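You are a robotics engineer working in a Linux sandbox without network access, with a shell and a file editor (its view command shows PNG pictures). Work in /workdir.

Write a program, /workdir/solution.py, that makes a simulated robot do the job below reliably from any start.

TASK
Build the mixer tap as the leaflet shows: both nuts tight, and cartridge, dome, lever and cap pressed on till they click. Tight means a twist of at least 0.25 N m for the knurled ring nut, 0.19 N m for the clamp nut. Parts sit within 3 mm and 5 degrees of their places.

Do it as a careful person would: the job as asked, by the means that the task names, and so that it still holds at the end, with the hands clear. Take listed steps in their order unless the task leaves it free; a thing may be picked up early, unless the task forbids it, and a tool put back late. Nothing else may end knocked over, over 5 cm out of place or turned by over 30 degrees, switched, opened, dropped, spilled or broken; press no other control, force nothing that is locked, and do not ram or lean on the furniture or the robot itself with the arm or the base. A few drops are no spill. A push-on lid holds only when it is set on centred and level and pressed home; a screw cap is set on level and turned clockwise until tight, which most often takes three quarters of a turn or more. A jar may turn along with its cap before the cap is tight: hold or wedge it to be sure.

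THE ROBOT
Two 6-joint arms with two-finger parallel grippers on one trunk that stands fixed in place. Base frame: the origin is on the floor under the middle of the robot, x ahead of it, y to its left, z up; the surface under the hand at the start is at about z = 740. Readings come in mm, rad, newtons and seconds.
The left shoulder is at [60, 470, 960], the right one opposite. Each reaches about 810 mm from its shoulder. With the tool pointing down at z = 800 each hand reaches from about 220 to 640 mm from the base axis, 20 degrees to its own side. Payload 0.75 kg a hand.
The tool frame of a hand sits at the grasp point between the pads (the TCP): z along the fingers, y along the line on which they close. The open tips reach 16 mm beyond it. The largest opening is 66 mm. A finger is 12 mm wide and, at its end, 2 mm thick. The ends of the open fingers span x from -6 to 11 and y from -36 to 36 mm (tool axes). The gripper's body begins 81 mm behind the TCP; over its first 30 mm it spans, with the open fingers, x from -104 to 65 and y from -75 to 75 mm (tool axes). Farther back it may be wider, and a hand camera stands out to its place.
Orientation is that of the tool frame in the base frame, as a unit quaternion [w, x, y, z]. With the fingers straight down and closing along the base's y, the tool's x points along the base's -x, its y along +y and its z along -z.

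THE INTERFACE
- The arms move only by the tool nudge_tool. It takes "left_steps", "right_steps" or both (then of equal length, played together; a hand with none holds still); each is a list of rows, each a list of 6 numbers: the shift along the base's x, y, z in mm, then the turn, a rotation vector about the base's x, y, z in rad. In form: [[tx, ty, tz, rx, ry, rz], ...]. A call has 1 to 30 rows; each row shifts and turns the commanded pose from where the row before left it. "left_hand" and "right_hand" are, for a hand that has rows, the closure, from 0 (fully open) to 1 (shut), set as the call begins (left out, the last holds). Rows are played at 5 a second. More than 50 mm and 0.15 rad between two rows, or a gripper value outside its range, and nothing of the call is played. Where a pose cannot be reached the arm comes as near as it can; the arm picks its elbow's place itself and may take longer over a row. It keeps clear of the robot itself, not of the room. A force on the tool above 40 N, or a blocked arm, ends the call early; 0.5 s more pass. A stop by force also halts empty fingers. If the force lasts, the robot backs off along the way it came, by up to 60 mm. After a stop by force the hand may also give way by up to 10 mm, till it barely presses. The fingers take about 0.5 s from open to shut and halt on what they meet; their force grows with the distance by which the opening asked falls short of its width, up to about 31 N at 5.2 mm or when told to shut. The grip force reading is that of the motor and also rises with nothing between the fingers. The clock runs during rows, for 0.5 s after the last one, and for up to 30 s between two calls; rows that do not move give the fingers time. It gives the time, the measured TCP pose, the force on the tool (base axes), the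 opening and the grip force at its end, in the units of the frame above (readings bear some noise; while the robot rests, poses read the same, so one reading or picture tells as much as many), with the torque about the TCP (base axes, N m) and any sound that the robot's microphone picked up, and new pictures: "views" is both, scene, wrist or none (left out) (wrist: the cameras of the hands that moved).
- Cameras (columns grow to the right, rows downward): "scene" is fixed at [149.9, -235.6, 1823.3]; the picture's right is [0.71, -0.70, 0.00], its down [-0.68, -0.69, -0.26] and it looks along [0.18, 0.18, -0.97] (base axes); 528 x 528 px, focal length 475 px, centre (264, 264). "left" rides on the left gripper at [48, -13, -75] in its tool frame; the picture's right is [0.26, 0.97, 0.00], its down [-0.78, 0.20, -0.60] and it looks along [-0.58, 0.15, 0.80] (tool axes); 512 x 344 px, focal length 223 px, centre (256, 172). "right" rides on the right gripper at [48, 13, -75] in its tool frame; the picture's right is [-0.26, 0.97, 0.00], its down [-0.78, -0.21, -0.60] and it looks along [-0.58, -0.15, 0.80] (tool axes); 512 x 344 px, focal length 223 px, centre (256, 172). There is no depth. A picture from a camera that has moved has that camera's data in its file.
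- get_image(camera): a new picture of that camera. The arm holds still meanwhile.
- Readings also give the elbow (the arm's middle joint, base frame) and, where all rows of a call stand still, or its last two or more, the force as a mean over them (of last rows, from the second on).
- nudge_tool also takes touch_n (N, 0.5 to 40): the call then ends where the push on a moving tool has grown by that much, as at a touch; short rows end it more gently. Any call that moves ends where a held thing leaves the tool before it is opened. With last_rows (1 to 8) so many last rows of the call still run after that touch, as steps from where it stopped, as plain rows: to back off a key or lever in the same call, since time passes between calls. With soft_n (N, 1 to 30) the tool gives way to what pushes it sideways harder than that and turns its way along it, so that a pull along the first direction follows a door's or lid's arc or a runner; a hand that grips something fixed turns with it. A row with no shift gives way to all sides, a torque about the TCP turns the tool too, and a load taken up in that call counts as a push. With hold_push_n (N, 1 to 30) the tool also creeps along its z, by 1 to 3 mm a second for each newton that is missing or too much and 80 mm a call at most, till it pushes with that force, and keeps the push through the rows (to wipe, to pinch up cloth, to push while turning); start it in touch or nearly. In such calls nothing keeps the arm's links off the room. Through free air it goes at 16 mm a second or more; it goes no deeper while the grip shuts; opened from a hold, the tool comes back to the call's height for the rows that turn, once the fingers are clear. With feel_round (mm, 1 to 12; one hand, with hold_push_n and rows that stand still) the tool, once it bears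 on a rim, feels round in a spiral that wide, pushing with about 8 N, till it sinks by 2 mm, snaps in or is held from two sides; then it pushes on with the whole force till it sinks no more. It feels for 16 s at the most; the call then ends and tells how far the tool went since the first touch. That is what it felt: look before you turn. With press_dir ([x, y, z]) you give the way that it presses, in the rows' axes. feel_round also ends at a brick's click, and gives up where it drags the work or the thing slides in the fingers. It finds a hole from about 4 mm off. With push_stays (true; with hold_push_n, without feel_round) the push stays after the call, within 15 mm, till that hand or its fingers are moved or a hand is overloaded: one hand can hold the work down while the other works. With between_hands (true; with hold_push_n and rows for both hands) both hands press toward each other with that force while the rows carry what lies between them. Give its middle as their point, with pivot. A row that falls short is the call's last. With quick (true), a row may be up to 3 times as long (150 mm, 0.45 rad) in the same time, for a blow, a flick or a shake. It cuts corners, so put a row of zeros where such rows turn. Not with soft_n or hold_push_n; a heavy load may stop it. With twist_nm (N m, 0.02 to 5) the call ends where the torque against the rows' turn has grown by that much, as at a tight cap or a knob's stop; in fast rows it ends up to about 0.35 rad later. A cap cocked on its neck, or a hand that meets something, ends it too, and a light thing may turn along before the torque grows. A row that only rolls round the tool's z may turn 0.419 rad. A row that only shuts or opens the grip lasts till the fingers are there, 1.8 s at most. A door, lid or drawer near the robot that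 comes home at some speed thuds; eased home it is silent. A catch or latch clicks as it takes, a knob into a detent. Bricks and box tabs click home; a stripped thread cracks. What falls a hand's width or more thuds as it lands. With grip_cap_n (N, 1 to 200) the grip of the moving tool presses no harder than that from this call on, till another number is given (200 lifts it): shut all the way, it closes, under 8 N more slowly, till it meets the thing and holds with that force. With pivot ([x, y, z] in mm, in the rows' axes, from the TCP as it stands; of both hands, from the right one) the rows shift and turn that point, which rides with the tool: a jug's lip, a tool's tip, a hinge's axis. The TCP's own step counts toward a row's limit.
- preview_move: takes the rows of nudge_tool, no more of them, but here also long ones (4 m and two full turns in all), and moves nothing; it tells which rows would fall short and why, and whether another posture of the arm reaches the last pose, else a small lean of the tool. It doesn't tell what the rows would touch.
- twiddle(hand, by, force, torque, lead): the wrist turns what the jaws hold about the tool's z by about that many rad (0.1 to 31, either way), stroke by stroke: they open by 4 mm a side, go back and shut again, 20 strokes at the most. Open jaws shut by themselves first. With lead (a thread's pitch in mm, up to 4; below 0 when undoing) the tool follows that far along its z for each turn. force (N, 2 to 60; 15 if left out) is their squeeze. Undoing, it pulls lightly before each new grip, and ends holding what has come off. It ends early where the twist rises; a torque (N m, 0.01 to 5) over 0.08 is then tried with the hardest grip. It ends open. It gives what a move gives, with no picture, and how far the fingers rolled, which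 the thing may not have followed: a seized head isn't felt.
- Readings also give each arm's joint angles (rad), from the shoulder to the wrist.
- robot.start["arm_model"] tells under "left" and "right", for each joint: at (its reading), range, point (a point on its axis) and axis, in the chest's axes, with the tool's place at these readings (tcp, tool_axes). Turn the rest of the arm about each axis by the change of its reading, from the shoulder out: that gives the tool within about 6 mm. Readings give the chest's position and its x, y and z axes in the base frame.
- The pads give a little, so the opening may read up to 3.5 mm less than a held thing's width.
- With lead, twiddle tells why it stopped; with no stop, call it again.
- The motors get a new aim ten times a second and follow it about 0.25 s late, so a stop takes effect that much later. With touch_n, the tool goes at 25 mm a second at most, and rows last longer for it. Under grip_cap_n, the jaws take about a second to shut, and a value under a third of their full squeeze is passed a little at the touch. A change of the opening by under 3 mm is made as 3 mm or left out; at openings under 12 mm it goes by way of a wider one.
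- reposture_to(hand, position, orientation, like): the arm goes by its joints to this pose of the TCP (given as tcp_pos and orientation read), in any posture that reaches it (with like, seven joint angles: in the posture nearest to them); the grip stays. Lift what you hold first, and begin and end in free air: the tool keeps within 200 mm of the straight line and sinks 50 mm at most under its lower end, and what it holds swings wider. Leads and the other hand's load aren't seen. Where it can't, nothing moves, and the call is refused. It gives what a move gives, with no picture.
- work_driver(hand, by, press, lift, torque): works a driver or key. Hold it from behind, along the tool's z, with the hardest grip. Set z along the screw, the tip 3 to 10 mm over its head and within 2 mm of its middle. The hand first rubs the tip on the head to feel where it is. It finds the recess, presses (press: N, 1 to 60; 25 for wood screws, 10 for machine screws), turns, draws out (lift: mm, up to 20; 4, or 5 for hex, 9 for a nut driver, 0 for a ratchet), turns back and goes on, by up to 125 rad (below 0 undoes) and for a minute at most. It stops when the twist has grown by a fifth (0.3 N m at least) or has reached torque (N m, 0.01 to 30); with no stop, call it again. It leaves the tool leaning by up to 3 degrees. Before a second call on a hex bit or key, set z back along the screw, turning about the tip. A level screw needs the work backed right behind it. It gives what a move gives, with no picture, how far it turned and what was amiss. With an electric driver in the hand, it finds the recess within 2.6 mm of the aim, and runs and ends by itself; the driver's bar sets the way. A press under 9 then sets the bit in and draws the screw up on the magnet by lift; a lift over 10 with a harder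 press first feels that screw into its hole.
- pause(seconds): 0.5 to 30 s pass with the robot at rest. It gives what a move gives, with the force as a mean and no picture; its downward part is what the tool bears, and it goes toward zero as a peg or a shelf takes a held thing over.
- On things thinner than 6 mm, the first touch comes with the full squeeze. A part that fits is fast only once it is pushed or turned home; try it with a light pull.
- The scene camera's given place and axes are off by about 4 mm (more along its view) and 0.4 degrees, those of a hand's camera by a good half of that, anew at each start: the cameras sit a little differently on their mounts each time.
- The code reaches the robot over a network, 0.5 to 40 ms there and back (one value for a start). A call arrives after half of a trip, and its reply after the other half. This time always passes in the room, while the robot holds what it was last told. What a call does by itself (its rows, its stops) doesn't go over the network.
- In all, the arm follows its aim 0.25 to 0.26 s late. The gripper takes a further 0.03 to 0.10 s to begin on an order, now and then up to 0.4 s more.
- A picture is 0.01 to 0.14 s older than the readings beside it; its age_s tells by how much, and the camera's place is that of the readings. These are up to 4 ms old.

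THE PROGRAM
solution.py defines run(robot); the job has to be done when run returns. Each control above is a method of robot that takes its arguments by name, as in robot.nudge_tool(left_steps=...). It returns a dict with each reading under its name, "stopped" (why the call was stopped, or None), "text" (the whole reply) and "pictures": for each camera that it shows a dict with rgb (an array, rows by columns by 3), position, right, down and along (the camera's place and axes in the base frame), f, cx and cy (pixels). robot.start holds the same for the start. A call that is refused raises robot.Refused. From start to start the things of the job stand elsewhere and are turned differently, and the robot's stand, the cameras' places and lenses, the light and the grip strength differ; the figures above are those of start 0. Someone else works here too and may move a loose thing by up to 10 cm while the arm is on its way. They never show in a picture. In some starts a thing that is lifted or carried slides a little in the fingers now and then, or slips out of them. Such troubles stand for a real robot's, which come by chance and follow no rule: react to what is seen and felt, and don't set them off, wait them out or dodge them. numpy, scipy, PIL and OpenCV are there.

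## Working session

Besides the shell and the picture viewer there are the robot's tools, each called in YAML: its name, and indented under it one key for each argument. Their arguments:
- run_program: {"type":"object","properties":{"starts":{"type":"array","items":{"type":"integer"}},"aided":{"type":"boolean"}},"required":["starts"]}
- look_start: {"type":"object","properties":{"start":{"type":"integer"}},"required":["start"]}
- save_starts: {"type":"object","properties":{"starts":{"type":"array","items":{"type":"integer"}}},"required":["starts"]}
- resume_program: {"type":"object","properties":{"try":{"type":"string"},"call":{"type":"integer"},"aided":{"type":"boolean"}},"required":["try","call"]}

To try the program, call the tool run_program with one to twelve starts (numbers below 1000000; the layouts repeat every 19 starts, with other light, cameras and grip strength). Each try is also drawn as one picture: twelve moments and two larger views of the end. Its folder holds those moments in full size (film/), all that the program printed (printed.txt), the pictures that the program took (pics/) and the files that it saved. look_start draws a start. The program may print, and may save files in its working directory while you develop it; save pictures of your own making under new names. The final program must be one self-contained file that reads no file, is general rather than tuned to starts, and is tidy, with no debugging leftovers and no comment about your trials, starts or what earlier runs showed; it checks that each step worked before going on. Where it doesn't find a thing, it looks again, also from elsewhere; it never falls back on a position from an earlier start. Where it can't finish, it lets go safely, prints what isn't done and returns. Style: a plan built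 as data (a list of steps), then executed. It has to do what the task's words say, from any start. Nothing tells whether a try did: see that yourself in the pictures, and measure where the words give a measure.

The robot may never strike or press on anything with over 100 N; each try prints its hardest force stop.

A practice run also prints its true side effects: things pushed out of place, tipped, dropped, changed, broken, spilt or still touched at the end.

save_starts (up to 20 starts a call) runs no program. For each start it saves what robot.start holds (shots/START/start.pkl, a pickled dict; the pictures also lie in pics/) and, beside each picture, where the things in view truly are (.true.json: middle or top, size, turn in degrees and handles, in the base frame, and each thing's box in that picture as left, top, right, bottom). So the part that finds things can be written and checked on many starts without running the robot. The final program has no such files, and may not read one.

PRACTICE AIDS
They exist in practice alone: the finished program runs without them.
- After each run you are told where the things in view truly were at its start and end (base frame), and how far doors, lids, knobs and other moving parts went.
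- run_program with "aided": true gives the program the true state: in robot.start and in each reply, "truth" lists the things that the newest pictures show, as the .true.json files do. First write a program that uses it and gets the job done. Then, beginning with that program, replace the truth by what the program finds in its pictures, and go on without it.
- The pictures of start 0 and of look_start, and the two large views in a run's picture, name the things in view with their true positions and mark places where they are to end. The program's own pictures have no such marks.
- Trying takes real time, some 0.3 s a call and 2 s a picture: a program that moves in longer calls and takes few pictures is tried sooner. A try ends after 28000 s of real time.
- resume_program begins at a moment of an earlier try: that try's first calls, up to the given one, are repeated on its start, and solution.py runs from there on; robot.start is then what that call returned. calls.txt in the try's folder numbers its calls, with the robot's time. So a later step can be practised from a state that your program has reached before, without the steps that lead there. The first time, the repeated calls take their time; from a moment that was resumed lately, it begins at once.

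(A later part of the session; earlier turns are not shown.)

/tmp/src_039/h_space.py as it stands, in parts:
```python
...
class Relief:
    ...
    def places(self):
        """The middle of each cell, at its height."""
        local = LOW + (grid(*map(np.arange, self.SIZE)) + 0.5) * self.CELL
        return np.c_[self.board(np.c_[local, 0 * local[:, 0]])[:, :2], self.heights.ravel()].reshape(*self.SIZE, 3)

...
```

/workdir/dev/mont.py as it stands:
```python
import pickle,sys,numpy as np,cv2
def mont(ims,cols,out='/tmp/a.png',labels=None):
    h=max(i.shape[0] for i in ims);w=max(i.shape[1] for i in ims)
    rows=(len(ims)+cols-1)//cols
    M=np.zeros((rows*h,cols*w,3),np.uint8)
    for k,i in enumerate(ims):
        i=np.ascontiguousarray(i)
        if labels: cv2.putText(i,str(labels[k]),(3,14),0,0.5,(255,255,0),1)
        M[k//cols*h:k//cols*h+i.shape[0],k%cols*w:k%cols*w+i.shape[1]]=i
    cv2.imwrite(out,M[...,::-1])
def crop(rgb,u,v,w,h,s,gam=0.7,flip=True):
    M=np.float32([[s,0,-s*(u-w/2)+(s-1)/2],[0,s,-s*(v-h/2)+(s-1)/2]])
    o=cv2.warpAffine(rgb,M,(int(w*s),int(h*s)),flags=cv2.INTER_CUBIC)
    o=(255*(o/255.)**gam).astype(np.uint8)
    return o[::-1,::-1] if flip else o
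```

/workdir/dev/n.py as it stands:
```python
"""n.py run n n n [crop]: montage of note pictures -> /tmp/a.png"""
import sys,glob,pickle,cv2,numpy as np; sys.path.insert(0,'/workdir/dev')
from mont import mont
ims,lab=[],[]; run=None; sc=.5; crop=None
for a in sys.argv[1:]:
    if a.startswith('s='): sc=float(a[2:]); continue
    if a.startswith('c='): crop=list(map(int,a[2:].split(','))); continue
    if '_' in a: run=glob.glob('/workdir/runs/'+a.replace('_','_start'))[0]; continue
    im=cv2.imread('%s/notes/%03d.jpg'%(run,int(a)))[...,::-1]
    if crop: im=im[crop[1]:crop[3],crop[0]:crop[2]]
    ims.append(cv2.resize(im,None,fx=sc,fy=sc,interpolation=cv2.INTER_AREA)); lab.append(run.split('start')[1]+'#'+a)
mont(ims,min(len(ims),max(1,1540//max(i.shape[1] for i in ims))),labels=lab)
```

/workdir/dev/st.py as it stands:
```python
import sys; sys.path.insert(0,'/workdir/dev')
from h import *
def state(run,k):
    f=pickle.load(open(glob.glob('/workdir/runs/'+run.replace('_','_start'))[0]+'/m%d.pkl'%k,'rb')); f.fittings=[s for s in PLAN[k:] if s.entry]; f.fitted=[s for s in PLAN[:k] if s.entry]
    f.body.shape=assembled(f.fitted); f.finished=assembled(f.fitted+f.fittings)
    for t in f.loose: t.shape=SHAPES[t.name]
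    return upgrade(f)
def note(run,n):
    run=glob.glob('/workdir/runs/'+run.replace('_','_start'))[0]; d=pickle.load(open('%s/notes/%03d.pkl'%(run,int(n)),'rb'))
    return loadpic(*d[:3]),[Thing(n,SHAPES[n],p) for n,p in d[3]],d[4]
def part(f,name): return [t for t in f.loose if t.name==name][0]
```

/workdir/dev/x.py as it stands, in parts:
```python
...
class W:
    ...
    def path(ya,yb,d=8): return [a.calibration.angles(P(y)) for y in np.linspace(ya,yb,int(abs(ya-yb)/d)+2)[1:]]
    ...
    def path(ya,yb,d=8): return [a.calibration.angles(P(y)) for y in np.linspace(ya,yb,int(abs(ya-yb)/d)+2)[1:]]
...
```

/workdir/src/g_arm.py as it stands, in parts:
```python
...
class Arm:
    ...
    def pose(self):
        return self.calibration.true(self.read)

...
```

```bash
cd /workdir/runs; sed -n '/STEP fit the base seal/,/STEP fit the lower/p' 042_start108/log.txt | cut -c1-200 | head -120; grep -h 'on tap? base seal' 042*/log.txt 039*/log.txt | cut -c1-150; grep -h 'hooked' 042*/log.txt 039*/log.txt | cut -c1-150
```

```text
156.4 STEP fit the base seal (2) cpu 56 calls 63
156.4 pick right base seal (0 -20 0) [411.7 79.3 765.4] tilt 0.00 slant 20.00 
164.1 see base seal 0.62 [0.3 0.1 0.0] [0.0 0.0 0.0] #5 T[416.0 76.0 765.0] t0 y-90
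169.8 at [-0.3 -0.4 1.0] [-8.2 -14.9 4.7] 
177.5 load base seal 4.30 0.85 [3.3 -0.3 -0.2] [6.1 0.7 0.4] #6 T[496.0 -53.0 905.0] t4 y-126
177.5 body 0.74 plate 48.82 [0.4 -0.3 0.0] -0.22 #7 T[491.0 -49.0 820.0] t0 y-90
180.2 over right (0 -20 0) 20.75 [0.1 0.1 135.5 -0.5 -0.4] 
185.5 hooked [-3.4 -7.8 121.8 -9.3 2.4] [-2.7 -1.7 6.4] 
202.7 body 0.78 plate 145.35 [-0.4 -0.1 0.0] -0.19 #8 T[491.0 -49.0 820.0] t0 y-90
202.7 on tap? base seal 0.82 [-1.8 -2.6 119.1] 35.98 -2.53 #9 T[488.0 -53.0 876.0] t36 y-128
202.7 STEP fit the base ring (3) cpu 57 calls 85
202.7 pick left base ring (0 10 0) [511.6 79.3 761.4] tilt 0.01 slant 9.99 
213.8 see base ring 0.80 [-0.4 0.1 0.0] [0.0 -0.0 -0.0] #10 T[516.0 76.0 762.0] t0 y-90
218.0 at [0.4 -0.4 -0.7] [5.5 -5.3 5.9] 
221.5 set down base ring [298.5 51.9 740.0] tilt 0.00 slant 10.00 
226.6 load base ring 57.40 0.72 [-0.0 -0.4 0.1] [-0.4 -1.0 0.6] #11 T[303.0 47.0 769.0] t0 y-156
230.4 down [1.1 -1.3 0.4] [0.6 -0.3 4.5] 
235.9 see base ring 0.64 [0.8 -0.3 0.0] [-0.0 -0.0 0.0] #12 T[305.0 46.0 746.0] t0 y-155
235.9 pick right base ring (0 10 0) [300.2 50.2 745.5] tilt 0.00 slant 10.00 
245.7 see base ring 0.63 [0.8 0.3 -0.0] [0.0 -0.0 0.0] #13 T[305.0 46.0 746.0] t0 y-155
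251.1 at [0.9 0.2 0.6] [-3.7 -6.9 3.2] 
260.9 load base ring 56.80 0.60 [0.1 0.2 -1.1] [-0.1 -0.4 0.2] #14 T[491.0 -51.0 907.0] t0 y145
260.9 body 0.52 plate 39.00 [0.4 0.5 -0.0] -0.23 #15 T[491.0 -49.0 820.0] t0 y-90
268.1 over right (0 10 0) 9.61 [-0.3 0.3 132.9 -0.3 0.0] 
269.6 lower [0.5 1.4 130.4 0.7 -0.5] [10.3 10.4 2.3] 
274.9 wiggle 9 [0.8 1.5 129.7 0.2 -0.2] [10.5 11.0 13.3] 
280.1 wiggle 12 [0.6 1.1 129.6 -0.0 0.1] [4.7 4.4 13.0] 
285.4 wiggle 15 [0.4 0.9 125.8 0.0 0.3] [5.2 4.3 12.1] 
286.9 lower [0.7 1.2 126.0 0.5 -0.3] [8.7 8.1 7.2] 
292.1 wiggle 9 [0.5 1.2 125.6 0.1 0.0] [5.4 4.8 11.2] 
297.4 wiggle 12 [0.2 1.4 125.4 -0.1 -0.4] [4.5 3.3 14.7] 
302.6 wiggle 15 [-0.1 1.2 124.9 -0.1 -0.2] [5.0 4.7 17.0] 
307.9 wiggle 20 [-0.3 0.9 124.1 -0.0 0.1] [-3.9 -4.3 16.5] 
307.9 TROUBLE the base ring does not go on 
309.7 set down base ring [393.9 -164.4 756.0] tilt 0.00 slant 10.00 
315.9 load base ring 56.80 0.49 [-3.5 -0.0 -0.6] [-0.1 -20.6 -0.1] #16 T[396.0 -168.0 786.0] t17 y145
319.4 down [2.3 1.4 8.8] [1.1 1.2 2.1] 
324.1 see base ring 0.78 [0.4 0.5 0.0] [0.0 -0.0 -0.0] #17 T[401.0 -168.0 762.0] t0 y146
324.1 pick right base ring (0 10 0) [395.9 -164.4 761.5] tilt 0.01 slant 10.01 
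326.5 see base ring 0.76 [0.3 -0.3 0.1] [0.0 -0.0 0.0] #18 T[401.0 -168.0 762.0] t0 y146
330.7 at [0.2 0.0 -0.1] [-6.8 -4.5 4.2] 
340.4 load base ring 56.80 0.58 [0.0 0.2 -0.7] [0.1 -0.2 -0.2] #19 T[490.0 -51.0 908.0] t0 y146
340.4 body 0.56 plate 41.91 [0.1 0.1 -0.0] -0.24 #20 T[491.0 -49.0 820.0] t0 y-90
346.6 over right (0 10 0) 9.91 [-0.0 -0.7 134.9 -0.2 -0.3] 
348.1 lower [1.0 2.3 129.8 0.5 -0.5] [3.8 4.4 6.9] 
349.7 lower [1.8 3.0 128.8 0.7 -0.7] [-3.6 -1.9 5.5] 
354.9 wiggle 9 [1.5 2.0 128.8 0.2 -0.3] [11.7 11.6 11.8] 
360.2 wiggle 12 [1.2 1.7 128.4 0.1 -0.1] [-3.7 -4.5 8.1] 
365.4 wiggle 15 [0.2 1.1 127.1 0.1 0.3] [0.3 0.4 12.0] 
370.7 wiggle 20 [-0.0 0.8 125.7 0.0 0.4] [1.0 1.9 16.5] 
372.2 lower [-0.1 1.0 126.2 0.4 -0.2] [6.6 5.2 3.7] 
377.4 wiggle 9 [-0.1 1.0 125.9 -0.3 -0.3] [6.5 6.7 13.9] 
382.7 wiggle 12 [-0.2 0.9 125.8 -0.0 0.1] [-8.6 -8.1 7.9] 
387.9 wiggle 15 [-0.2 0.9 125.4 0.3 0.1] [7.8 8.2 15.7] 
393.2 wiggle 20 [-0.4 0.4 124.9 -0.0 0.3] [-4.5 -3.6 16.3] 
393.2 TROUBLE the base ring does not go on 
395.0 set down base ring [393.9 -164.4 756.0] tilt 0.00 slant 10.00 
401.1 load base ring 56.80 0.50 [-1.5 0.2 -2.6] [-0.2 -12.9 -0.1] #21 T[399.0 -167.0 787.0] t15 y146
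405.8 down [0.6 -0.3 2.3] [1.5 1.1 13.2] 
410.4 see base ring 0.54 [0.5 -0.1 -0.0] [-0.0 0.0 0.0] #22 T[400.0 -168.0 762.0] t0 y146
410.4 pick right base ring (0 10 0) [395.0 -164.8 761.5] tilt 0.00 slant 10.00 
413.4 see base ring 0.74 [0.2 0.3 0.0] [0.0 -0.0 0.0] #23 T[400.0 -168.0 762.0] t0 y146
423.2 at [0.9 0.5 -0.1] [-1.9 -1.6 1.8] 
432.8 load base ring 57.80 0.57 [0.0 -0.1 -1.0] [0.0 -0.1 -0.0] #24 T[491.0 -49.0 908.0] t0 y162
432.8 body 0.56 plate 39.92 [-0.2 -0.5 -0.0] -0.27 #25 T[491.0 -49.0 820.0] t0 y-90
439.9 over right (0 10 0) 9.30 [-0.4 -0.1 133.1 -0.2 -0.1] 
441.5 lower [1.2 2.0 128.0 0.5 -0.6] [6.6 6.2 11.5] 
443.1 lower [1.4 2.1 127.7 1.0 -0.6] [2.8 1.7 11.9] 
448.3 wiggle 9 [0.5 0.9 127.4 0.1 0.2] [3.4 4.5 9.2] 
453.6 wiggle 12 [0.1 0.6 126.4 0.3 0.6] [-8.3 -7.6 9.4] 
458.8 wiggle 15 [-3.5 -3.0 119.0 -1.4 1.3] [-7.4 -7.0 13.6] 
460.3 lower [-2.2 -1.6 119.6 -0.1 0.3] [3.7 3.2 10.3] 
465.6 wiggle 9 [-1.8 -1.4 119.5 -0.7 0.4] [3.0 3.6 15.4] 
470.8 wiggle 12 [-1.4 -1.1 119.8 -0.4 0.8] [-12.3 -12.2 12.5] 
476.1 wiggle 15 [-1.5 -1.5 118.8 -0.3 0.6] [-12.4 -11.9 14.9] 
481.3 wiggle 20 [-0.8 -0.7 116.8 -0.4 0.3] [5.2 4.2 19.5] 
481.3 TROUBLE the base ring does not go on 
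483.2 set down base ring [393.9 -164.4 756.0] tilt 0.00 slant 10.00 
489.7 load base ring 57.10 0.43 [-2.7 0.3 -4.9] [0.1 -31.8 0.2] #26 T[397.0 -170.0 789.0] t26 y165
492.4 down [-1.0 0.1 13.8] [-0.9 0.2 2.1] 
497.3 see base ring 0.74 [1.9 1.3 0.0] [0.0 -0.0 0.0] #27 T[397.0 -168.0 762.0] t0 y168
497.3 pick right base ring (0 10 0) [392.5 -164.4 761.5] tilt 0.00 slant 10.00 
499.7 see base ring 0.77 [0.1 0.1 0.0] [0.0 -0.0 -0.0] #28 T[397.0 -168.0 762.0] t0 y168
503.9 at [-0.0 0.3 -0.3] [-4.3 -5.1 3.8] 
513.5 load base ring 56.80 0.59 [0.6 0.0 1.7] [-0.0 2.1 0.0] #29 T[490.0 -50.0 905.0] t2 y168
513.5 body 0.55 plate 39.92 [0.7 0.8 -0.0] -0.27 #30 T[491.0 -49.0 820.0] t0 y-90
520.5 over right (0 10 0) 11.19 [-0.5 -0.3 133.2 -0.6 0.5] 
522.0 lower [1.5 1.5 129.4 0.6 -0.8] [15.4 14.1 2.7] 
523.5 wiggle 9 [0.8 0.8 127.6 0.0 -0.1] [-5.1 -5.6 4.6] 
525.0 lower [1.3 1.2 125.4 0.3 -0.4] [0.7 1.5 17.3] 
530.3 wiggle 9 [0.1 1.4 122.5 -0.1 0.1] [0.3 1.8 4.8] 
531.8 lower [-0.2 0.8 115.4 0.1 0.1] [10.8 11.1 1.8] 
533.4 lower [1.0 1.6 114.6 0.4 -0.4] [1.8 1.6 15.1] 
538.6 wiggle 9 [0.5 1.5 114.3 -0.4 -0.3] [-0.4 0.5 10.3] 
543.9 wiggle 12 [-0.5 -0.5 103.0 -0.7 0.8] [6.5 7.0 3.2] 
545.4 lower [0.2 -0.5 90.4 -0.2 -0.1] [13.7 14.1 -2.7] 
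546.9 lower [0.1 0.2 80.2 0.2 -0.3] [0.3 1.1 2.6] 
548.5 lower [0.1 0.4 70.5 -0.0 -0.1] [0.1 0.7 2.9] 
550.0 lower [0.1 0.3 60.1 0.1 -0.2] [1.0 0.3 2.9] 
551.5 lower [0.5 0.2 50.2 0.1 -0.2] [0.1 1.4 2.7] 
553.0 lower [0.6 0.3 39.9 0.2 -0.2] [1.3 1.2 3.0] 
559.7 STEP fit the lower slide ring (4) cpu 64 calls 276
314.5 on tap? base seal 0.82 [0.5 0.3 104.8] 18.69 0.84 #16 T[392.0 -50.0 864.0] t19 y-158
168.3 on tap? base seal 0.76 [0.7 0.1 106.2] 15.11 0.98 #6 T[490.0 -99.0 865.0] t16 y173
174.8 on tap? base seal 0.61 [-0.4 -0.5 117.7] 18.97 -0.41 #6 T[440.0 0.0 875.0] t20 y-122
202.7 on tap? base seal 0.82 [-1.8 -2.6 119.1] 35.98 -2.53 #9 T[488.0 -53.0 876.0] t36 y-128
201.7 on tap? base seal 0.81 [0.8 0.2 105.4] 14.91 -0.19 #9 T[491.0 -99.0 864.0] t15 y-164
259.8 on tap? base seal 0.83 [0.3 -0.5 106.3] 17.83 -1.41 #12 T[490.0 1.0 865.0] t18 y-9
171.8 on tap? base seal 0.81 [-0.0 0.1 107.2] 16.46 -0.04 #6 T[491.0 -49.0 865.0] t19 y-128
197.0 on tap? base seal 0.77 [0.8 0.2 106.8] 17.79 -0.58 #7 T[441.0 -48.0 865.0] t17 y-129
167.4 on tap? base seal 0.81 [0.2 0.1 105.5] 19.53 0.17 #6 T[491.0 -100.0 863.0] t19 y-159
273.0 on tap? base seal 0.97 [0.2 0.7 14.1] 0.10 -0.00 #14 T[491.0 -98.0 772.0] t0 y173
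200.4 on tap? base seal 0.78 [0.2 0.2 105.0] 7.01 0.07 #9 T[490.0 -99.0 864.0] t19 y-154
233.2 on tap? base seal 0.76 [0.9 0.2 105.6] 17.49 -0.70 #12 T[391.0 -50.0 864.0] t16 y-140
246.2 on tap? base seal 0.83 [0.1 0.3 105.9] 18.48 -0.25 #12 T[492.0 -48.0 864.0] t20 y-112
169.4 on tap? base seal 0.76 [0.1 0.1 106.3] 16.25 1.70 #6 T[490.0 -99.0 864.0] t19 y-156
236.5 on tap? base seal 0.85 [-0.2 0.2 106.1] 15.04 -0.96 #12 T[490.0 -99.0 863.0] t17 y-156
171.6 on tap? base seal 0.74 [0.3 -0.5 117.0] 23.31 1.33 #6 T[491.0 -100.0 875.0] t23 y-155
265.3 on tap? base seal 0.88 [0.1 0.0 105.7] 15.20 -0.69 #12 T[491.0 1.0 863.0] t16 y133
224.1 on tap? base seal 0.75 [0.3 0.5 107.0] 15.44 0.45 #9 T[491.0 -50.0 865.0] t15 y-125
192.9 on tap? base seal 0.78 [0.1 -0.2 104.4] 13.67 0.03 #9 T[491.0 -149.0 863.0] t14 y-109
163.8 on tap? base seal 0.78 [0.7 0.4 105.9] 17.69 1.30 #6 T[492.0 -49.0 864.0] t17 y-116
301.5 hooked [-1.0 1.7 119.1 5.0 8.8] [1.1 2.3 3.1] 
154.3 hooked [-1.9 -0.1 122.1 7.1 7.0] [6.4 4.7 0.8] 
160.6 hooked [1.7 1.6 118.4 7.2 -7.2] [5.4 -7.0 8.7] 
185.5 hooked [-3.4 -7.8 121.8 -9.3 2.4] [-2.7 -1.7 6.4] 
189.1 hooked [-1.2 0.4 119.0 7.1 6.8] [2.3 2.5 6.4] 
240.9 hooked [-1.0 -0.8 119.0 -5.0 8.8] [1.3 -0.2 2.2] 
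155.4 hooked [-1.2 -1.8 119.4 -9.4 2.8] [7.5 9.5 -2.0] 
184.0 hooked [0.1 1.7 119.9 7.1 6.8] [0.8 0.5 4.3] 
153.7 hooked [-0.7 2.0 118.5 7.1 6.9] [2.2 2.0 5.0] 
260.1 hooked [-1.4 1.8 118.2 7.2 7.1] [15.6 14.2 2.1] 
187.3 hooked [-0.9 1.7 118.5 7.2 7.0] [15.9 13.0 1.4] 
220.1 hooked [-1.4 0.6 118.4 5.1 8.5] [1.3 0.7 3.3] 
230.0 hooked [0.5 -1.3 118.3 -9.8 0.0] [4.7 5.0 6.2] 
156.0 hooked [-0.6 1.0 118.5 7.0 7.1] [16.9 13.4 0.0] 
223.8 hooked [-1.2 1.8 117.7 7.1 7.3] [6.9 6.0 7.9] 
158.9 hooked [-0.5 1.5 117.8 6.9 7.1] [1.6 0.6 5.6] 
243.6 hooked [-0.8 -0.8 118.7 -5.1 8.4] [-0.8 1.7 3.6] 
206.8 hooked [0.6 -0.4 124.6 -9.2 2.5] [8.8 10.3 2.0] 
180.1 hooked [-1.7 0.5 119.3 6.9 6.8] [1.4 1.3 3.4] 
147.9 hooked [0.7 -2.4 117.4 -9.7 2.4] [-2.5 -2.1 2.0] 
```

```bash
cd /workdir/runs; awk '$1>176 && $1<192' 042_start108/trace.txt | cut -c1-230; grep -l 'on tap? base seal 0.61\|on tap? base seal 0.74' 0*/log.txt; cd ..; python3 dev/n.py 042_108 s=0.8 6 9
```

```text
176.8 r follow<go<travel n14 [477.5 -72.6 917.7] sp37 miss [2.5 -3.2 -1.9] dq [-0.4 0.1 0.1 -0.1 -0.1 -0.1] lead [0.2 -2.1 -0.7 -0.0 0.6 0.0] off [-0.1 0.2 -1.5] F[12.8 13.8 -0.4] w4 
177.5 r look<bring<drop_on n1 [477.5 -72.6 917.8] sp37  lead [0.2 -2.1 -0.7 -0.0 0.6 0.0] off [-0.1 0.2 -1.5] F[11.3 14.2 0.0] w4 
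179.3 r follow<go<move n6 [471.5 -65.6 913.0] sp19 miss [-0.9 1.6 3.4] dq [0.2 -0.2 -0.2 0.0 0.1 -0.0] lead [0.1 -0.2 -1.3 -0.1 0.9 -0.3] off [-0.1 0.2 -1.5] F[-10.6 -13.2 -2.5] w4 
180.2 r follow<settle<bring n2 [472.4 -66.9 910.2] sp19 miss [-0.1 -0.1 1.0] dq [0.1 -0.1 0.0 -0.2 0.1 0.0] lead [0.1 -0.2 -1.4 0.0 0.8 -0.4] off [-0.1 0.2 -1.5] F[-9.5 -13.2 -1.8] w4 
183.0 r follow<go<move n11 [466.4 -73.8 916.2] sp-1 miss [-0.0 0.3 0.9] dq [0.0 1.2 -2.5 -0.2 1.4 -0.4] lead [0.1 -0.9 -0.2 -0.1 0.0 -0.3] off [-0.1 0.2 -1.5] F[-8.3 -9.4 -1.2] w4 
185.5 r follow<drop_on<do n10 [469.7 -71.5 900.1] sp0 miss [0.8 -0.6 3.9] dq [-0.0 -0.5 0.2 -0.2 -0.0 0.4] lead [0.2 -0.4 0.1 0.3 -0.1 -0.3] off [0.8 0.6 -1.9] F[-2.7 -1.7 6.4] w5 
186.8 r follow<drop_on<do n4 [469.2 -70.8 892.2] sp0 miss [-0.5 0.8 -4.4] dq [0.0 0.7 -0.6 0.2 0.1 -0.2] lead [-0.1 -1.5 0.2 -0.1 0.1 -0.0] off [0.8 0.6 -1.9] F[7.2 7.8 2.6] w11 
187.7 r drop_on<do<attempt n2 [469.2 -70.8 892.2] sp0  lead [-0.1 -1.5 0.2 -0.1 0.1 -0.0] off [0.8 0.6 -1.9] F[6.5 8.1 3.2] w11 
189.7 r follow<drop_on<do n7 [466.0 -75.9 918.2] sp0 miss [-0.5 -0.1 -2.4] dq [-0.0 0.3 -0.1 0.1 0.1 -0.5] lead [-0.1 -2.6 0.3 -0.2 0.1 0.2] off [0.8 0.6 -1.9] F[7.1 10.0 -1.5] w11 
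191.7 r open<drop_on<do n3 [466.0 -76.5 916.3] sp0  lead [-0.1 -2.2 -1.0 -0.2 0.8 0.0] off [0.8 0.7 -1.9] F[6.0 7.8 0.8] w66 
039_start90/log.txt
042_start104/log.txt
```

View /tmp/a.png

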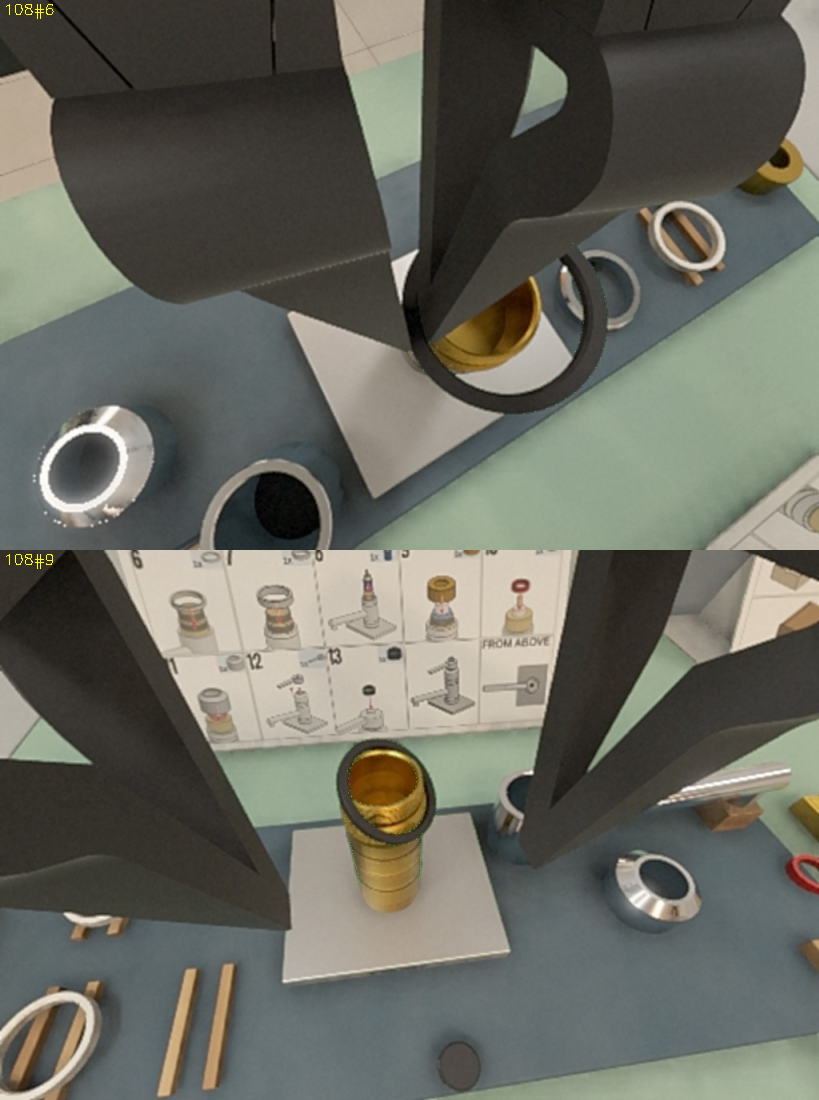

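```bash
cd /workdir/runs; for r in 039_start90 042_start104; do sed -n '/STEP fit the base ring/,/STEP fit the lower/p' $r/log.txt | grep -E 'over|lower|wiggle|TROUB' | cut -c1-120 | head -14; echo; done;  sed -n '/STEP fit the lower/,/STEP make room/p' 042_start95/log.txt | cut -c1-170; sed -n '/STEP fit the base seal/,/STEP fit the lower/p' 042_start95/log.txt | grep -E 'on tap|over|lower|wiggle|TROUB' | cut -c1-150
```

```text
238.8 over right (0 5 0) 4.69 [-0.4 -0.1 133.0 -0.2 -0.1] 
240.3 lower [-0.2 0.7 121.2 0.0 -0.1] [1.5 2.1 3.3] 
241.8 lower [0.8 0.8 112.2 0.1 0.0] [1.0 2.6 5.3] 
243.4 lower [0.2 -0.1 101.9 0.1 0.2] [0.4 0.4 2.9] 
244.9 lower [0.0 -0.4 91.8 -0.2 0.2] [0.6 0.6 2.7] 
246.4 lower [0.1 -0.6 80.9 -0.1 -0.0] [2.1 2.0 3.3] 
247.9 lower [-0.4 0.4 69.2 0.2 -0.0] [2.6 1.0 3.3] 
249.5 lower [-0.1 0.1 58.5 0.1 -0.1] [1.6 -0.5 3.0] 
251.0 lower [-0.3 -0.3 47.2 -0.1 -0.2] [-1.5 -1.9 2.0] 
252.3 lower [-0.5 0.3 41.8 0.0 0.0] [-3.1 -2.1 1.6] 
257.9 STEP fit the lower slide ring (4) cpu 72 calls 136

195.5 over left (0 10 0) 10.28 [-0.3 -0.2 134.5 -0.5 0.5] 
197.0 lower [3.1 0.4 128.4 -0.4 -0.5] [0.5 -0.3 3.7] 
198.5 lower [2.0 0.3 119.6 -0.2 -0.4] [3.5 -3.2 2.4] 
200.0 lower [3.5 -0.2 117.2 -0.8 -0.8] [5.5 -4.9 11.4] 
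205.3 wiggle 9 [1.9 2.0 114.4 0.4 0.1] [-6.9 8.8 2.2] 
206.8 lower [0.1 -1.0 102.7 0.2 0.2] [-0.1 -0.3 2.9] 
208.3 lower [0.3 0.1 93.1 -0.0 -0.2] [9.5 -11.1 -2.3] 
209.8 lower [0.3 0.2 84.5 0.2 0.1] [-1.6 3.5 1.9] 
211.3 lower [0.7 -0.6 78.8 -0.1 0.1] [-0.9 1.0 5.0] 
212.9 lower [0.3 -0.5 72.8 -0.1 0.1] [-1.6 1.0 3.8] 
214.4 lower [0.6 -0.7 66.7 -0.1 0.1] [-2.6 1.9 4.2] 
215.9 lower [0.2 -0.7 60.5 -0.1 0.1] [-1.4 0.7 4.6] 
217.4 lower [0.5 -0.6 54.1 -0.1 0.1] [-0.6 1.1 3.9] 
218.9 lower [0.6 -0.7 45.9 -0.2 0.0] [0.1 -1.0 4.2] 

244.9 STEP fit the lower slide ring (4) cpu 55 calls 126
244.9 pick left slide ring (0 -20 0) [466.4 164.9 766.7] tilt 0.01 slant 19.99 
255.7 see slide ring 0.75 [0.4 0.1 0.1] [0.0 0.0 0.0] #11 T[466.0 161.0 766.0] t0 y-90
262.6 at [-0.4 0.2 -0.2] [-12.1 7.5 1.8] 
277.0 load slide ring 53.10 0.43 [-0.1 -0.1 -0.7] [0.0 0.7 0.1] #12 T[438.0 -49.0 898.0] t1 y15
277.0 body 0.77 plate 80.98 [0.4 0.8 -0.0] -0.31 #13 T[441.0 -49.0 820.0] t0 y-90
279.3 over left (0 -20 0) 19.35 [0.1 0.6 135.8 -0.0 0.1] 
280.8 lower [2.0 -0.2 129.4 -0.4 -0.3] [2.0 -1.8 3.5] 
282.3 lower [-0.3 1.1 115.3 0.2 -0.2] [-5.6 9.9 -1.3] 
283.8 lower [0.7 -0.9 110.2 -0.3 -0.5] [-1.8 2.2 7.0] 
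285.4 lower [0.8 -1.1 105.8 -0.5 -0.5] [-11.3 14.1 6.0] 
286.9 lower [0.9 -1.3 105.1 -0.9 -0.4] [-8.4 9.7 9.4] 
292.1 wiggle 9 [0.7 -0.9 104.8 -0.3 -0.0] [-1.0 2.3 8.0] 
297.3 wiggle 12 [0.7 -0.9 104.6 0.1 -0.0] [0.7 0.3 13.5] 
302.5 wiggle 15 [1.0 -1.2 103.7 -0.3 0.0] [-1.7 2.1 12.8] 
307.8 wiggle 20 [0.8 -1.2 103.3 -0.2 -0.1] [9.4 -13.1 19.1] 
307.8 TROUBLE the slide ring does not go on 
308.7 set down slide ring [445.0 88.0 756.0] tilt 0.00 slant 20.00 
319.6 load slide ring 52.90 0.75 [-0.7 0.4 -2.0] [-0.1 -9.7 -0.4] #14 T[446.0 84.0 786.0] t15 y-107
322.4 down [4.5 -0.1 7.0] [3.3 -2.1 5.7] 
327.1 see slide ring 0.71 [0.9 -0.2 0.1] [0.0 -0.0 0.0] #15 T[449.0 84.0 759.0] t0 y-108
328.1 pick left slide ring (0 -20 0) [366.3 165.5 766.7] tilt 0.00 slant 20.00 
332.0 see slide ring 0.73 [0.1 0.1 0.1] [0.0 -0.0 -0.0] #16 T[366.0 161.0 766.0] t0 y-90
337.8 at [0.7 -0.4 0.7] [2.4 -1.9 3.1] 
350.3 load slide ring 53.10 0.39 [-0.9 -0.2 -0.5] [0.2 -0.5 0.5] #17 T[441.0 -49.0 908.0] t0 y104
350.3 body 0.77 plate 79.41 [0.1 0.1 -0.0] -0.30 #18 T[441.0 -49.0 820.0] t0 y-90
356.4 over left (0 -20 0) 20.28 [-0.3 -0.5 136.8 -0.3 0.4] 
358.0 lower [1.4 0.3 127.6 -0.2 -0.0] [2.3 -2.2 3.0] 
359.5 lower [1.1 0.4 116.3 -0.3 -0.1] [3.8 -4.7 2.8] 
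361.0 lower [1.6 -1.3 110.5 -0.7 -0.5] [1.7 -2.0 5.7] 
362.5 lower [1.0 -1.5 104.9 -0.5 -0.7] [-8.3 12.8 5.5] 
364.0 lower [1.1 -1.5 103.8 -0.7 -0.6] [-2.0 1.7 12.9] 
369.3 wiggle 9 [1.0 -1.2 103.5 -0.2 -0.0] [0.8 -3.9 12.5] 
374.5 wiggle 12 [0.9 -1.3 103.3 0.0 -0.1] [-6.3 8.0 10.7] 
379.7 wiggle 15 [1.2 -1.6 102.2 -0.0 -0.4] [-0.2 -1.1 14.3] 
384.9 wiggle 20 [1.2 -1.7 101.7 -0.1 -0.3] [-3.6 4.0 16.7] 
384.9 TROUBLE the slide ring does not go on 
385.8 set down slide ring [264.7 16.9 740.0] tilt 0.00 slant 20.00 
396.1 load slide ring 52.90 0.71 [-2.1 -0.1 -1.1] [-0.2 -7.5 -1.0] #19 T[267.0 8.0 765.0] t15 y-80
399.0 down [2.3 -3.2 5.8] [-4.9 9.1 5.9] 
403.9 see slide ring 0.66 [-0.0 0.4 0.0] [0.0 0.0 -0.0] #20 T[268.0 8.0 743.0] t0 y-79
404.8 pick right slide ring (0 0 0) [267.6 12.8 743.5] tilt 0.00 slant 0.00 
419.8 see slide ring 0.60 [0.2 0.3 -0.0] [-0.0 0.0 0.0] #21 T[268.0 8.0 743.0] t0 y-79
426.9 at [-0.6 0.1 -0.6] [3.4 4.7 3.7] 
437.2 load slide ring 53.70 0.57 [0.1 -0.0 -0.1] [0.1 -1.2 0.0] #22 T[441.0 -50.0 905.0] t0 y162
437.2 body 0.75 plate 57.74 [-0.2 -0.6 0.0] -0.42 #23 T[441.0 -49.0 820.0] t0 y-90
442.5 over right (0 0 0) 1.25 [0.2 0.2 133.4 -0.1 0.1] 
444.0 lower [0.2 -0.3 117.9 -0.1 0.2] [15.9 17.9 -0.2] 
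445.5 lower [0.5 0.4 107.5 0.2 -0.1] [10.9 12.3 0.9] 
447.0 lower [0.9 -0.2 93.4 -0.4 0.2] [-12.4 -13.4 -0.5] 
448.5 lower [0.3 0.5 85.0 0.1 0.0] [11.0 11.8 0.4] 
450.1 lower [-0.2 -0.2 73.6 0.0 0.1] [-3.6 -3.6 2.7] 
451.6 lower [0.8 0.6 63.9 0.1 0.1] [-0.2 -0.4 4.7] 
453.1 lower [0.4 0.8 53.4 0.2 -0.0] [0.1 0.1 2.6] 
454.6 lower [0.6 0.6 44.7 0.3 -0.0] [0.6 -0.5 4.6] 
460.7 STEP make room for the spout (5) cpu 60 calls 238
173.3 over right (0 10 0) 9.30 [0.1 -0.3 136.0 -0.4 -0.1] 
197.0 on tap? base seal 0.77 [0.8 0.2 106.8] 17.79 -0.58 #7 T[441.0 -48.0 865.0] t17 y-129
221.9 over right (0 0 0) 0.24 [0.3 0.0 134.2 0.2 -0.3] 
223.4 lower [0.3 -0.3 123.6 0.1 -0.2] [-7.7 -9.8 0.3] 
224.9 lower [0.9 -0.0 115.0 0.3 -0.3] [1.8 1.3 3.1] 
226.5 lower [0.5 0.5 107.2 0.2 -0.1] [0.1 0.8 4.1] 
228.0 lower [0.6 0.5 98.8 0.2 -0.1] [0.2 0.9 3.0] 
229.5 lower [0.0 -0.0 90.1 0.2 -0.1] [-3.0 -2.5 1.2] 
231.0 lower [0.4 0.4 81.7 0.3 -0.1] [-1.4 -0.9 2.3] 
232.5 lower [0.6 0.2 71.5 0.4 -0.3] [3.1 2.8 1.7] 
234.1 lower [0.9 0.8 67.9 0.6 -0.5] [-3.5 -3.4 5.7] 
235.6 wiggle 9 [-0.7 -1.0 60.6 -0.2 0.2] [-8.9 -9.1 0.3] 
237.1 lower [0.6 0.5 50.3 0.1 -0.2] [3.1 3.2 1.4] 
238.6 lower [-0.2 -0.0 40.5 0.0 0.0] [-6.9 -7.7 1.8] 
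244.9 STEP fit the lower slide ring (4) cpu 55 calls 126
```

```bash
cd /workdir; grep -h 'set down' runs/042*/log.txt | awk '{print}' | sed 's/.*set down //' | sort | cut -c1-80; python3 - <<'E'
import sys; sys.path.insert(0,'/workdir/dev')
from st import *
for r in (95,97,98,100,102,104,108,109,110,113):
    f=state('042_%d'%r,2); P=f.bare.places[f.table>0]; m=abs(P[:,1])<100
    print(r,f.body.pose.p,'table x',P[m,0].min().round(),P[:,0].max().round(),'y',P[:,1].min().round(),P[:,1].max().round())
E
ls runs/042_start95/film | head -20
```

```text
base ring [298.5 51.9 740.0] tilt 0.00 slant 10.00 
base ring [299.3 68.6 740.0] tilt 0.00 slant 5.00 
base ring [299.3 80.6 740.0] tilt 0.00 slant 5.00 
base ring [302.1 35.7 740.0] tilt 0.00 slant 15.00 
base ring [302.9 29.1 740.0] tilt 0.00 slant 20.00 
base ring [307.9 -22.9 740.0] tilt 0.00 slant 30.00 
base ring [393.9 -164.4 756.0] tilt 0.00 slant 10.00 
base ring [393.9 -164.4 756.0] tilt 0.00 slant 10.00 
base ring [393.9 -164.4 756.0] tilt 0.00 slant 10.00 
base ring [513.2 300.5 756.0] tilt 0.00 slant 25.00 
base ring [525.1 288.5 756.0] tilt 0.00 slant 10.00 
cap [335.5 -199.4 756.0] tilt 0.00 slant 45.00 
cap [381.9 -152.4 756.0] tilt 0.00 slant 0.00 
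cap [458.4 -415.1 756.0] tilt 0.00 slant 55.00 
cap [465.2 -412.1 768.0] tilt 90.00 slant 55.00 
cap [470.4 -415.1 766.5] tilt 180.00 slant 0.00 
cap [471.2 -419.3 768.0] tilt 90.00 slant 55.00 
cap [474.2 -414.1 756.0] tilt 0.00 slant 55.00 
cap [569.8 -474.9 750.5] tilt 180.00 slant 0.00 
cartridge [310.8 123.8 740.0] tilt 0.00 slant 45.00 
cartridge [314.8 -42.9 740.0] tilt 0.00 slant 55.00 
cartridge [314.9 -30.9 757.5] tilt 90.00 slant 5.00 
cartridge [319.7 -166.9 740.0] tilt 0.00 slant 55.00 
cartridge [374.7 -244.9 773.5] tilt 90.00 slant 0.00 
cartridge [395.5 -232.9 756.0] tilt 0.00 slant 55.00 
cartridge [418.7 -355.9 756.0] tilt 0.00 slant 55.00 
cartridge [418.8 -343.9 756.0] tilt 0.00 slant 55.00 
cartridge [451.7 -143.3 756.0] tilt 0.00 slant 50.00 
cartridge [474.9 -137.2 773.5] tilt 90.00 slant 0.00 
clamp nut [265.0 88.9 740.0] tilt 0.00 slant 25.00 
clamp nut [310.8 123.8 740.0] tilt 0.00 slant 0.00 
clamp nut [311.4 140.6 740.0] tilt 0.00 slant 0.00 
clamp nut [314.6 119.6 740.0] tilt 0.00 slant 0.00 
clamp nut [315.0 125.1 740.0] tilt 0.00 slant 30.00 
clamp nut [320.0 97.1 740.0] tilt 0.00 slant 25.00 
clamp nut [322.1 103.0 740.0] tilt 0.00 slant 0.00 
clamp nut [565.9 330.8 740.0] tilt 0.00 slant 20.00 
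dome [265.6 -185.0 740.0] tilt 0.00 slant 30.00 
dome [359.1 -340.8 756.0] tilt 0.00 slant 30.00 
dome [419.4 -223.9 756.0] tilt 0.00 slant 30.00 
dome [422.6 -235.1 756.0] tilt 0.00 slant 25.00 
limiter ring [287.9 -148.5 756.0] tilt 0.00 slant 0.00 
limiter ring [311.0 -99.4 740.0] tilt 0.00 slant 35.00 
limiter ring [314.6 -246.9 740.0] tilt 0.00 slant 35.00 
limiter ring [385.0 -144.8 756.0] tilt 0.00 slant 35.00 
limiter ring [391.8 -209.5 756.0] tilt 0.00 slant 0.00 
ring nut [298.5 51.9 740.0] tilt 0.00 slant 0.00 
ring nut [303.0 137.1 740.0] tilt 0.00 slant 0.00 
ring nut [308.1 121.1 740.0] tilt 0.00 slant 20.00 
ring nut [311.3 104.6 740.0] tilt 0.00 slant 0.00 
ring nut [314.6 119.6 740.0] tilt 0.00 slant 25.00 
ring nut [322.3 127.0 740.0] tilt 0.00 slant 20.00 
ring nut [349.9 256.5 756.0] tilt 0.00 slant 25.00 
slide ring [264.7 16.9 740.0] tilt 0.00 slant 20.00 
slide ring [298.5 51.9 740.0] tilt 0.00 slant 0.00 
slide ring [298.5 51.9 740.0] tilt 0.00 slant 0.00 
slide ring [302.9 41.1 740.0] tilt 0.00 slant 0.00 
slide ring [302.9 41.1 740.0] tilt 0.00 slant 5.00 
slide ring [307.9 -10.9 740.0] tilt 0.00 slant 0.00 
slide ring [308.0 97.1 740.0] tilt 0.00 slant 0.00 
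slide ring [311.3 104.6 740.0] tilt 0.00 slant 0.00 
slide ring [311.4 116.6 740.0] tilt 0.00 slant 0.00 
slide ring [314.6 107.6 740.0] tilt 0.00 slant 0.00 
slide ring [314.6 119.6 740.0] tilt 0.00 slant 0.00 
slide ring [322.1 103.0 740.0] tilt 0.00 slant 0.00 
slide ring [322.1 103.0 740.0] tilt 0.00 slant 0.00 
slide ring [445.0 88.0 756.0] tilt 0.00 slant 20.00 
spout [266.2 82.5 743.3] tilt 6.88 slant 6.88 
spout [310.4 -507.9 743.3] tilt 6.88 slant 51.83 
spout [515.8 -289.9 743.3] tilt 6.88 slant 6.88 
spout [516.0 -241.9 743.3] tilt 6.88 slant 46.83 
spout [547.0 -230.3 768.1] tilt 90.21 slant 4.71 
spout [547.8 -425.3 768.1] tilt 90.21 slant 4.71 
spout [592.3 -223.6 743.3] tilt 6.88 slant 51.83 
spout [606.5 -363.3 743.3] tilt 6.88 slant 1.02 
spout [615.3 -488.5 768.1] tilt 90.21 slant 7.15 
spout [620.9 -372.6 743.3] tilt 6.88 slant 6.88 
spout [622.1 -367.4 743.3] tilt 6.88 slant 6.88 
95 [439.9 -45.7 756. ] table x 206.0 668.0 y -475.0 343.0
97 [489.2 -86.6 756. ] table x 253.0 717.0 y -517.0 303.0
98 [ 490.6 -104.4  756. ] table x 255.0 717.0 y -533.0 285.0
100 [392.1 -42.5 756. ] table x 166.0 620.0 y -472.0 346.0
102 [ 496.4 -103.8  756. ] table x 261.0 725.0 y -534.0 285.0
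104 [441.6   5.5 756. ] table x 206.0 668.0 y -423.0 395.0
108 [486.2 -46.1 756. ] table x 250.0 713.0 y -475.0 343.0
109 [ 495.8 -108.5  756. ] table x 260.0 722.0 y -537.0 281.0
110 [484.1  -0.7 756. ] table x 248.0 711.0 y -430.0 387.0
113 [487. -41. 756.] table x 251.0 714.0 y -470.0 347.0
00_0s.png
01_47s.png
02_85s.png
03_179s.png
04_288s.png
05_400s.png
06_614s.png
07_804s.png
08_998s.png
09_1228s.png
10_1440s.png
11_1724s.png
```

```bash
cd /workdir/runs; for r in 95 97 98 100 102 104 108 110 113; do echo == $r; sed -n '/STEP set the lever on/,/STEP set the cap/p' 042_start$r/log.txt | grep -E 'pick|see|load|body|over|press|snap|TROUB|on tap' | tail -9 | cut -c1-150; grep -h 'T\[' 042_start$r/log.txt >/dev/null; done 2>&1 | head -90; ls 042_start95
```

```text
== 95
1607.9 see lever 0.61 [-0.1 0.2 0.0] [-0.0 0.0 0.1] #98 T[348.0 -283.0 769.0] t0 y0
1627.0 load lever 42.60 0.62 [-0.7 -0.0 -0.2] [-0.1 -0.3 -0.0] #99 T[399.0 -49.0 953.0] t0 y-91
1627.0 body 0.53 plate 60.34 [0.5 0.6 0.0] -0.77 #100 T[442.0 -49.0 820.0] t0 y-91
1630.4 over right (0 -5 210) 5.29 [0.3 -0.3 171.0 -0.1 0.0] 
1637.7 press 8 [-0.0 0.4 152.8 0.1 0.1] [-8.6 -9.4 7.6] 
1639.2 press 14 [0.1 0.4 152.8 -0.0 -0.1] [-1.7 -1.9 14.2] 
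1640.7 press 20 [0.1 0.4 152.5 0.1 -0.0] [2.2 2.3 19.0] 
1642.2    !! heard: snap None 
1642.2 press 26 [-0.4 -0.4 145.8 -0.3 0.6] [-4.7 -3.6 17.3] 
== 97
1238.3 see lever 0.62 [1.9 0.6 0.0] [-0.0 0.0 -0.0] #82 T[399.0 -332.0 769.0] t0 y0
1257.4 load lever 43.00 0.61 [-0.3 0.4 0.2] [0.2 -0.2 0.1] #83 T[449.0 -98.0 953.0] t0 y-90
1257.4 body 0.62 plate 64.34 [-0.2 -0.2 -0.0] -0.32 #84 T[493.0 -98.0 820.0] t0 y-90
1260.1 over right (0 -10 210) 10.45 [0.2 -0.3 172.1 0.3 -0.1] 
1264.7 press 8 [0.3 -0.0 152.7 0.1 -0.2] [-1.9 -2.3 8.4] 
1266.3 press 14 [0.6 -0.0 152.6 -0.2 0.2] [-7.8 -7.0 12.6] 
1267.8 press 20 [0.5 0.1 151.6 -0.3 0.2] [-5.3 -4.5 15.7] 
1269.4    !! heard: snap None 
1269.4 press 26 [-0.3 -0.9 146.1 -0.5 0.5] [-3.0 -4.1 17.0] 
== 98
1297.0 see lever 0.69 [-0.0 -0.2 0.0] [-0.0 0.0 -0.2] #82 T[390.0 -371.0 769.0] t0 y-36
1317.9 load lever 42.70 0.69 [-0.7 0.0 -0.5] [0.1 0.0 0.0] #83 T[446.0 -98.0 954.0] t0 y-90
1317.9 body 0.58 plate 71.42 [0.1 0.0 -0.0] -0.23 #84 T[491.0 -100.0 820.0] t0 y-90
1322.2 over right (0 -5 195) 5.24 [0.1 -0.2 173.2 0.1 -0.2] 
1326.8 press 8 [0.2 0.1 153.1 0.3 -0.2] [-0.4 -0.6 10.4] 
1328.3 press 14 [0.4 0.1 152.8 0.2 -0.1] [-8.1 -8.5 12.1] 
1329.8 press 20 [0.4 0.0 151.7 0.2 -0.1] [-6.9 -5.9 15.7] 
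1331.4    !! heard: snap None 
1331.4 press 26 [0.3 0.1 147.1 -0.1 0.2] [5.2 3.1 19.6] 
== 100
1348.7 pick right lever (0 0 135) [275.0 -268.7 768.2] tilt 0.05 slant 0.05 
1355.5 see lever 0.72 [0.3 0.3 -0.0] [-0.0 -0.0 0.1] #83 T[247.0 -270.0 769.0] t0 y-102
1371.0 load lever 43.20 0.73 [-0.5 -0.3 -0.1] [-0.2 -1.1 -0.9] #84 T[348.0 -50.0 952.0] t1 y-90
1371.0 body 0.45 plate 46.13 [0.1 0.2 -0.0] -0.31 #85 T[391.0 -49.0 820.0] t0 y-90
1377.2 over right (0 0 135) 1.67 [0.3 -0.5 173.7 -0.5 -0.5] 
1381.8 press 8 [-0.2 0.5 153.2 0.2 0.0] [5.4 5.4 14.9] 
1383.4 press 14 [0.1 0.5 153.0 0.2 -0.2] [4.7 5.6 17.3] 
1384.9    !! heard: snap None 
1384.9 press 20 [0.2 0.2 151.4 0.0 -0.1] [-2.3 -3.8 18.9] 
== 102
1149.2 see lever 0.54 [-0.2 -0.1 0.0] [-0.0 0.0 -0.2] #69 T[398.0 -334.0 769.0] t0 y0
1168.6 load lever 42.60 0.73 [-0.1 0.3 -0.3] [0.5 4.2 -1.4] #70 T[445.0 -101.0 949.0] t4 y-89
1168.6 body 0.56 plate 71.06 [0.1 -0.2 0.0] -0.54 #71 T[490.0 -100.0 820.0] t0 y-90
1171.2 over right (0 -5 195) 0.89 [-0.1 0.5 173.6 0.0 -0.2] 
1177.5 press 8 [1.0 0.6 153.3 -0.4 0.2] [8.0 8.2 16.3] 
1179.0 press 14 [1.1 0.7 153.1 0.0 -0.2] [-4.0 -3.8 15.3] 
1180.5 press 20 [1.2 0.5 152.9 -0.1 -0.1] [-0.8 0.1 20.7] 
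1182.1    !! heard: snap None 
1182.1 press 26 [0.9 0.3 148.3 -0.1 0.1] [7.9 7.6 24.3] 
== 104
1124.7 see lever 0.52 [-0.2 -0.1 0.0] [-0.0 0.0 0.7] #71 T[348.0 -233.0 769.0] t0 y0
1148.8 load lever 42.60 0.56 [-1.4 0.0 -0.6] [0.2 -2.4 1.1] #72 T[397.0 3.0 954.0] t1 y-91
1148.8 body 0.60 plate 57.80 [0.0 0.2 -0.0] 0.12 #73 T[441.0 2.0 820.0] t0 y-90
1151.3 over right (0 -15 210) 17.61 [-0.2 0.6 173.9 0.2 -0.3] 
1155.9 press 8 [-0.5 -0.4 152.1 0.2 0.1] [-6.1 -6.3 3.0] 
1157.4 press 14 [0.0 -0.1 151.4 0.2 0.1] [6.3 7.2 16.3] 
1158.9 press 20 [-0.3 -0.2 151.0 0.0 0.4] [-7.9 -9.0 13.6] 
1160.4    !! heard: snap None 
1160.4 press 26 [-0.2 -0.2 150.1 -0.1 0.5] [0.5 0.2 19.9] 
== 108
1559.6 see lever 0.67 [1.6 0.3 0.0] [0.0 0.0 -0.0] #100 T[352.0 -350.0 769.0] t0 y-134
1576.5 load lever 43.20 0.63 [0.1 0.1 -1.0] [0.3 0.3 -0.2] #101 T[448.0 -49.0 951.0] t0 y-89
1576.5 body 0.74 plate 48.85 [0.3 0.0 -0.0] -0.16 #102 T[493.0 -48.0 820.0] t0 y-90
1578.2 over right (0 -20 180) 20.09 [-0.4 -0.2 172.8 0.2 -0.2] 
1584.3 press 8 [0.7 0.4 153.6 0.1 0.5] [3.9 6.2 14.8] 
1585.8 press 14 [0.7 0.2 152.7 0.0 0.3] [-7.1 -8.2 12.1] 
1587.3 press 20 [0.6 0.1 151.0 0.0 0.5] [3.1 2.0 18.6] 
1588.8    !! heard: snap None 
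1588.8 press 26 [0.3 -0.2 149.0 -0.0 0.8] [-7.1 -8.2 17.2] 
== 110
1432.3 see lever 0.72 [0.7 0.8 -0.0] [0.0 -0.0 -0.2] #86 T[347.0 -268.0 769.0] t0 y-59
1469.6 load lever 42.80 0.51 [0.7 0.6 -1.1] [1.1 0.5 -0.5] #87 T[448.0 1.0 952.0] t0 y-90
1469.6 body 0.74 plate 23.88 [-0.4 -0.2 -0.0] -0.20 #88 T[492.0 2.0 820.0] t0 y-90
1475.0 over right (0 -35 210) 34.17 [0.5 0.3 171.9 0.1 -0.0] 
1479.7 press 8 [0.7 0.8 153.9 0.1 -0.1] [-7.9 -9.5 7.5] 
1481.2 press 14 [0.7 0.8 153.8 0.2 -0.0] [-2.6 -3.2 13.8] 
1482.8 press 20 [0.4 0.3 153.3 -0.0 0.3] [-5.7 -8.2 16.5] 
1484.3    !! heard: snap None 
1484.3 press 26 [0.1 0.1 151.6 -0.1 0.5] [2.4 3.1 22.5] 
== 113
1323.7 pick right lever (0 -15 195) [360.1 -278.1 768.0] tilt 0.01 slant 15.01 
1331.1 see lever 0.69 [-0.1 0.3 0.0] [0.0 0.0 -0.0] #87 T[355.0 -260.0 769.0] t0 y-158
1346.0 load lever 42.90 0.72 [-0.4 0.2 -1.2] [0.1 0.2 0.5] #88 T[446.0 -46.0 951.0] t1 y-90
1346.0 body 0.58 plate 58.12 [0.2 0.2 -0.0] 0.06 #89 T[492.0 -48.0 820.0] t0 y-90
1352.9 over right (0 -15 195) 14.77 [1.1 1.0 174.3 0.3 -0.0] 
1359.1 press 8 [0.7 0.5 152.9 -0.2 0.2] [5.3 6.2 13.8] 
1360.6 press 14 [0.6 0.4 152.8 0.3 0.1] [-1.8 -3.1 13.8] 
1362.1    !! heard: snap None 
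1362.1 press 20 [0.6 -0.2 151.5 0.1 0.2] [4.9 5.9 21.3] 
calls.txt
film
film.png
log.txt
m0.pkl
m1.pkl
m10.pkl
m11.pkl
m12.pkl
m13.pkl
m14.pkl
m15.pkl
m16.pkl
m17.pkl
m18.pkl
m19.pkl
m2.pkl
m20.pkl
m21.pkl
m22.pkl
m23.pkl
m3.pkl
m4.pkl
m5.pkl
m6.pkl
m7.pkl
m8.pkl
m9.pkl
notes
pics
printed.txt
solution.py
trace.txt
```

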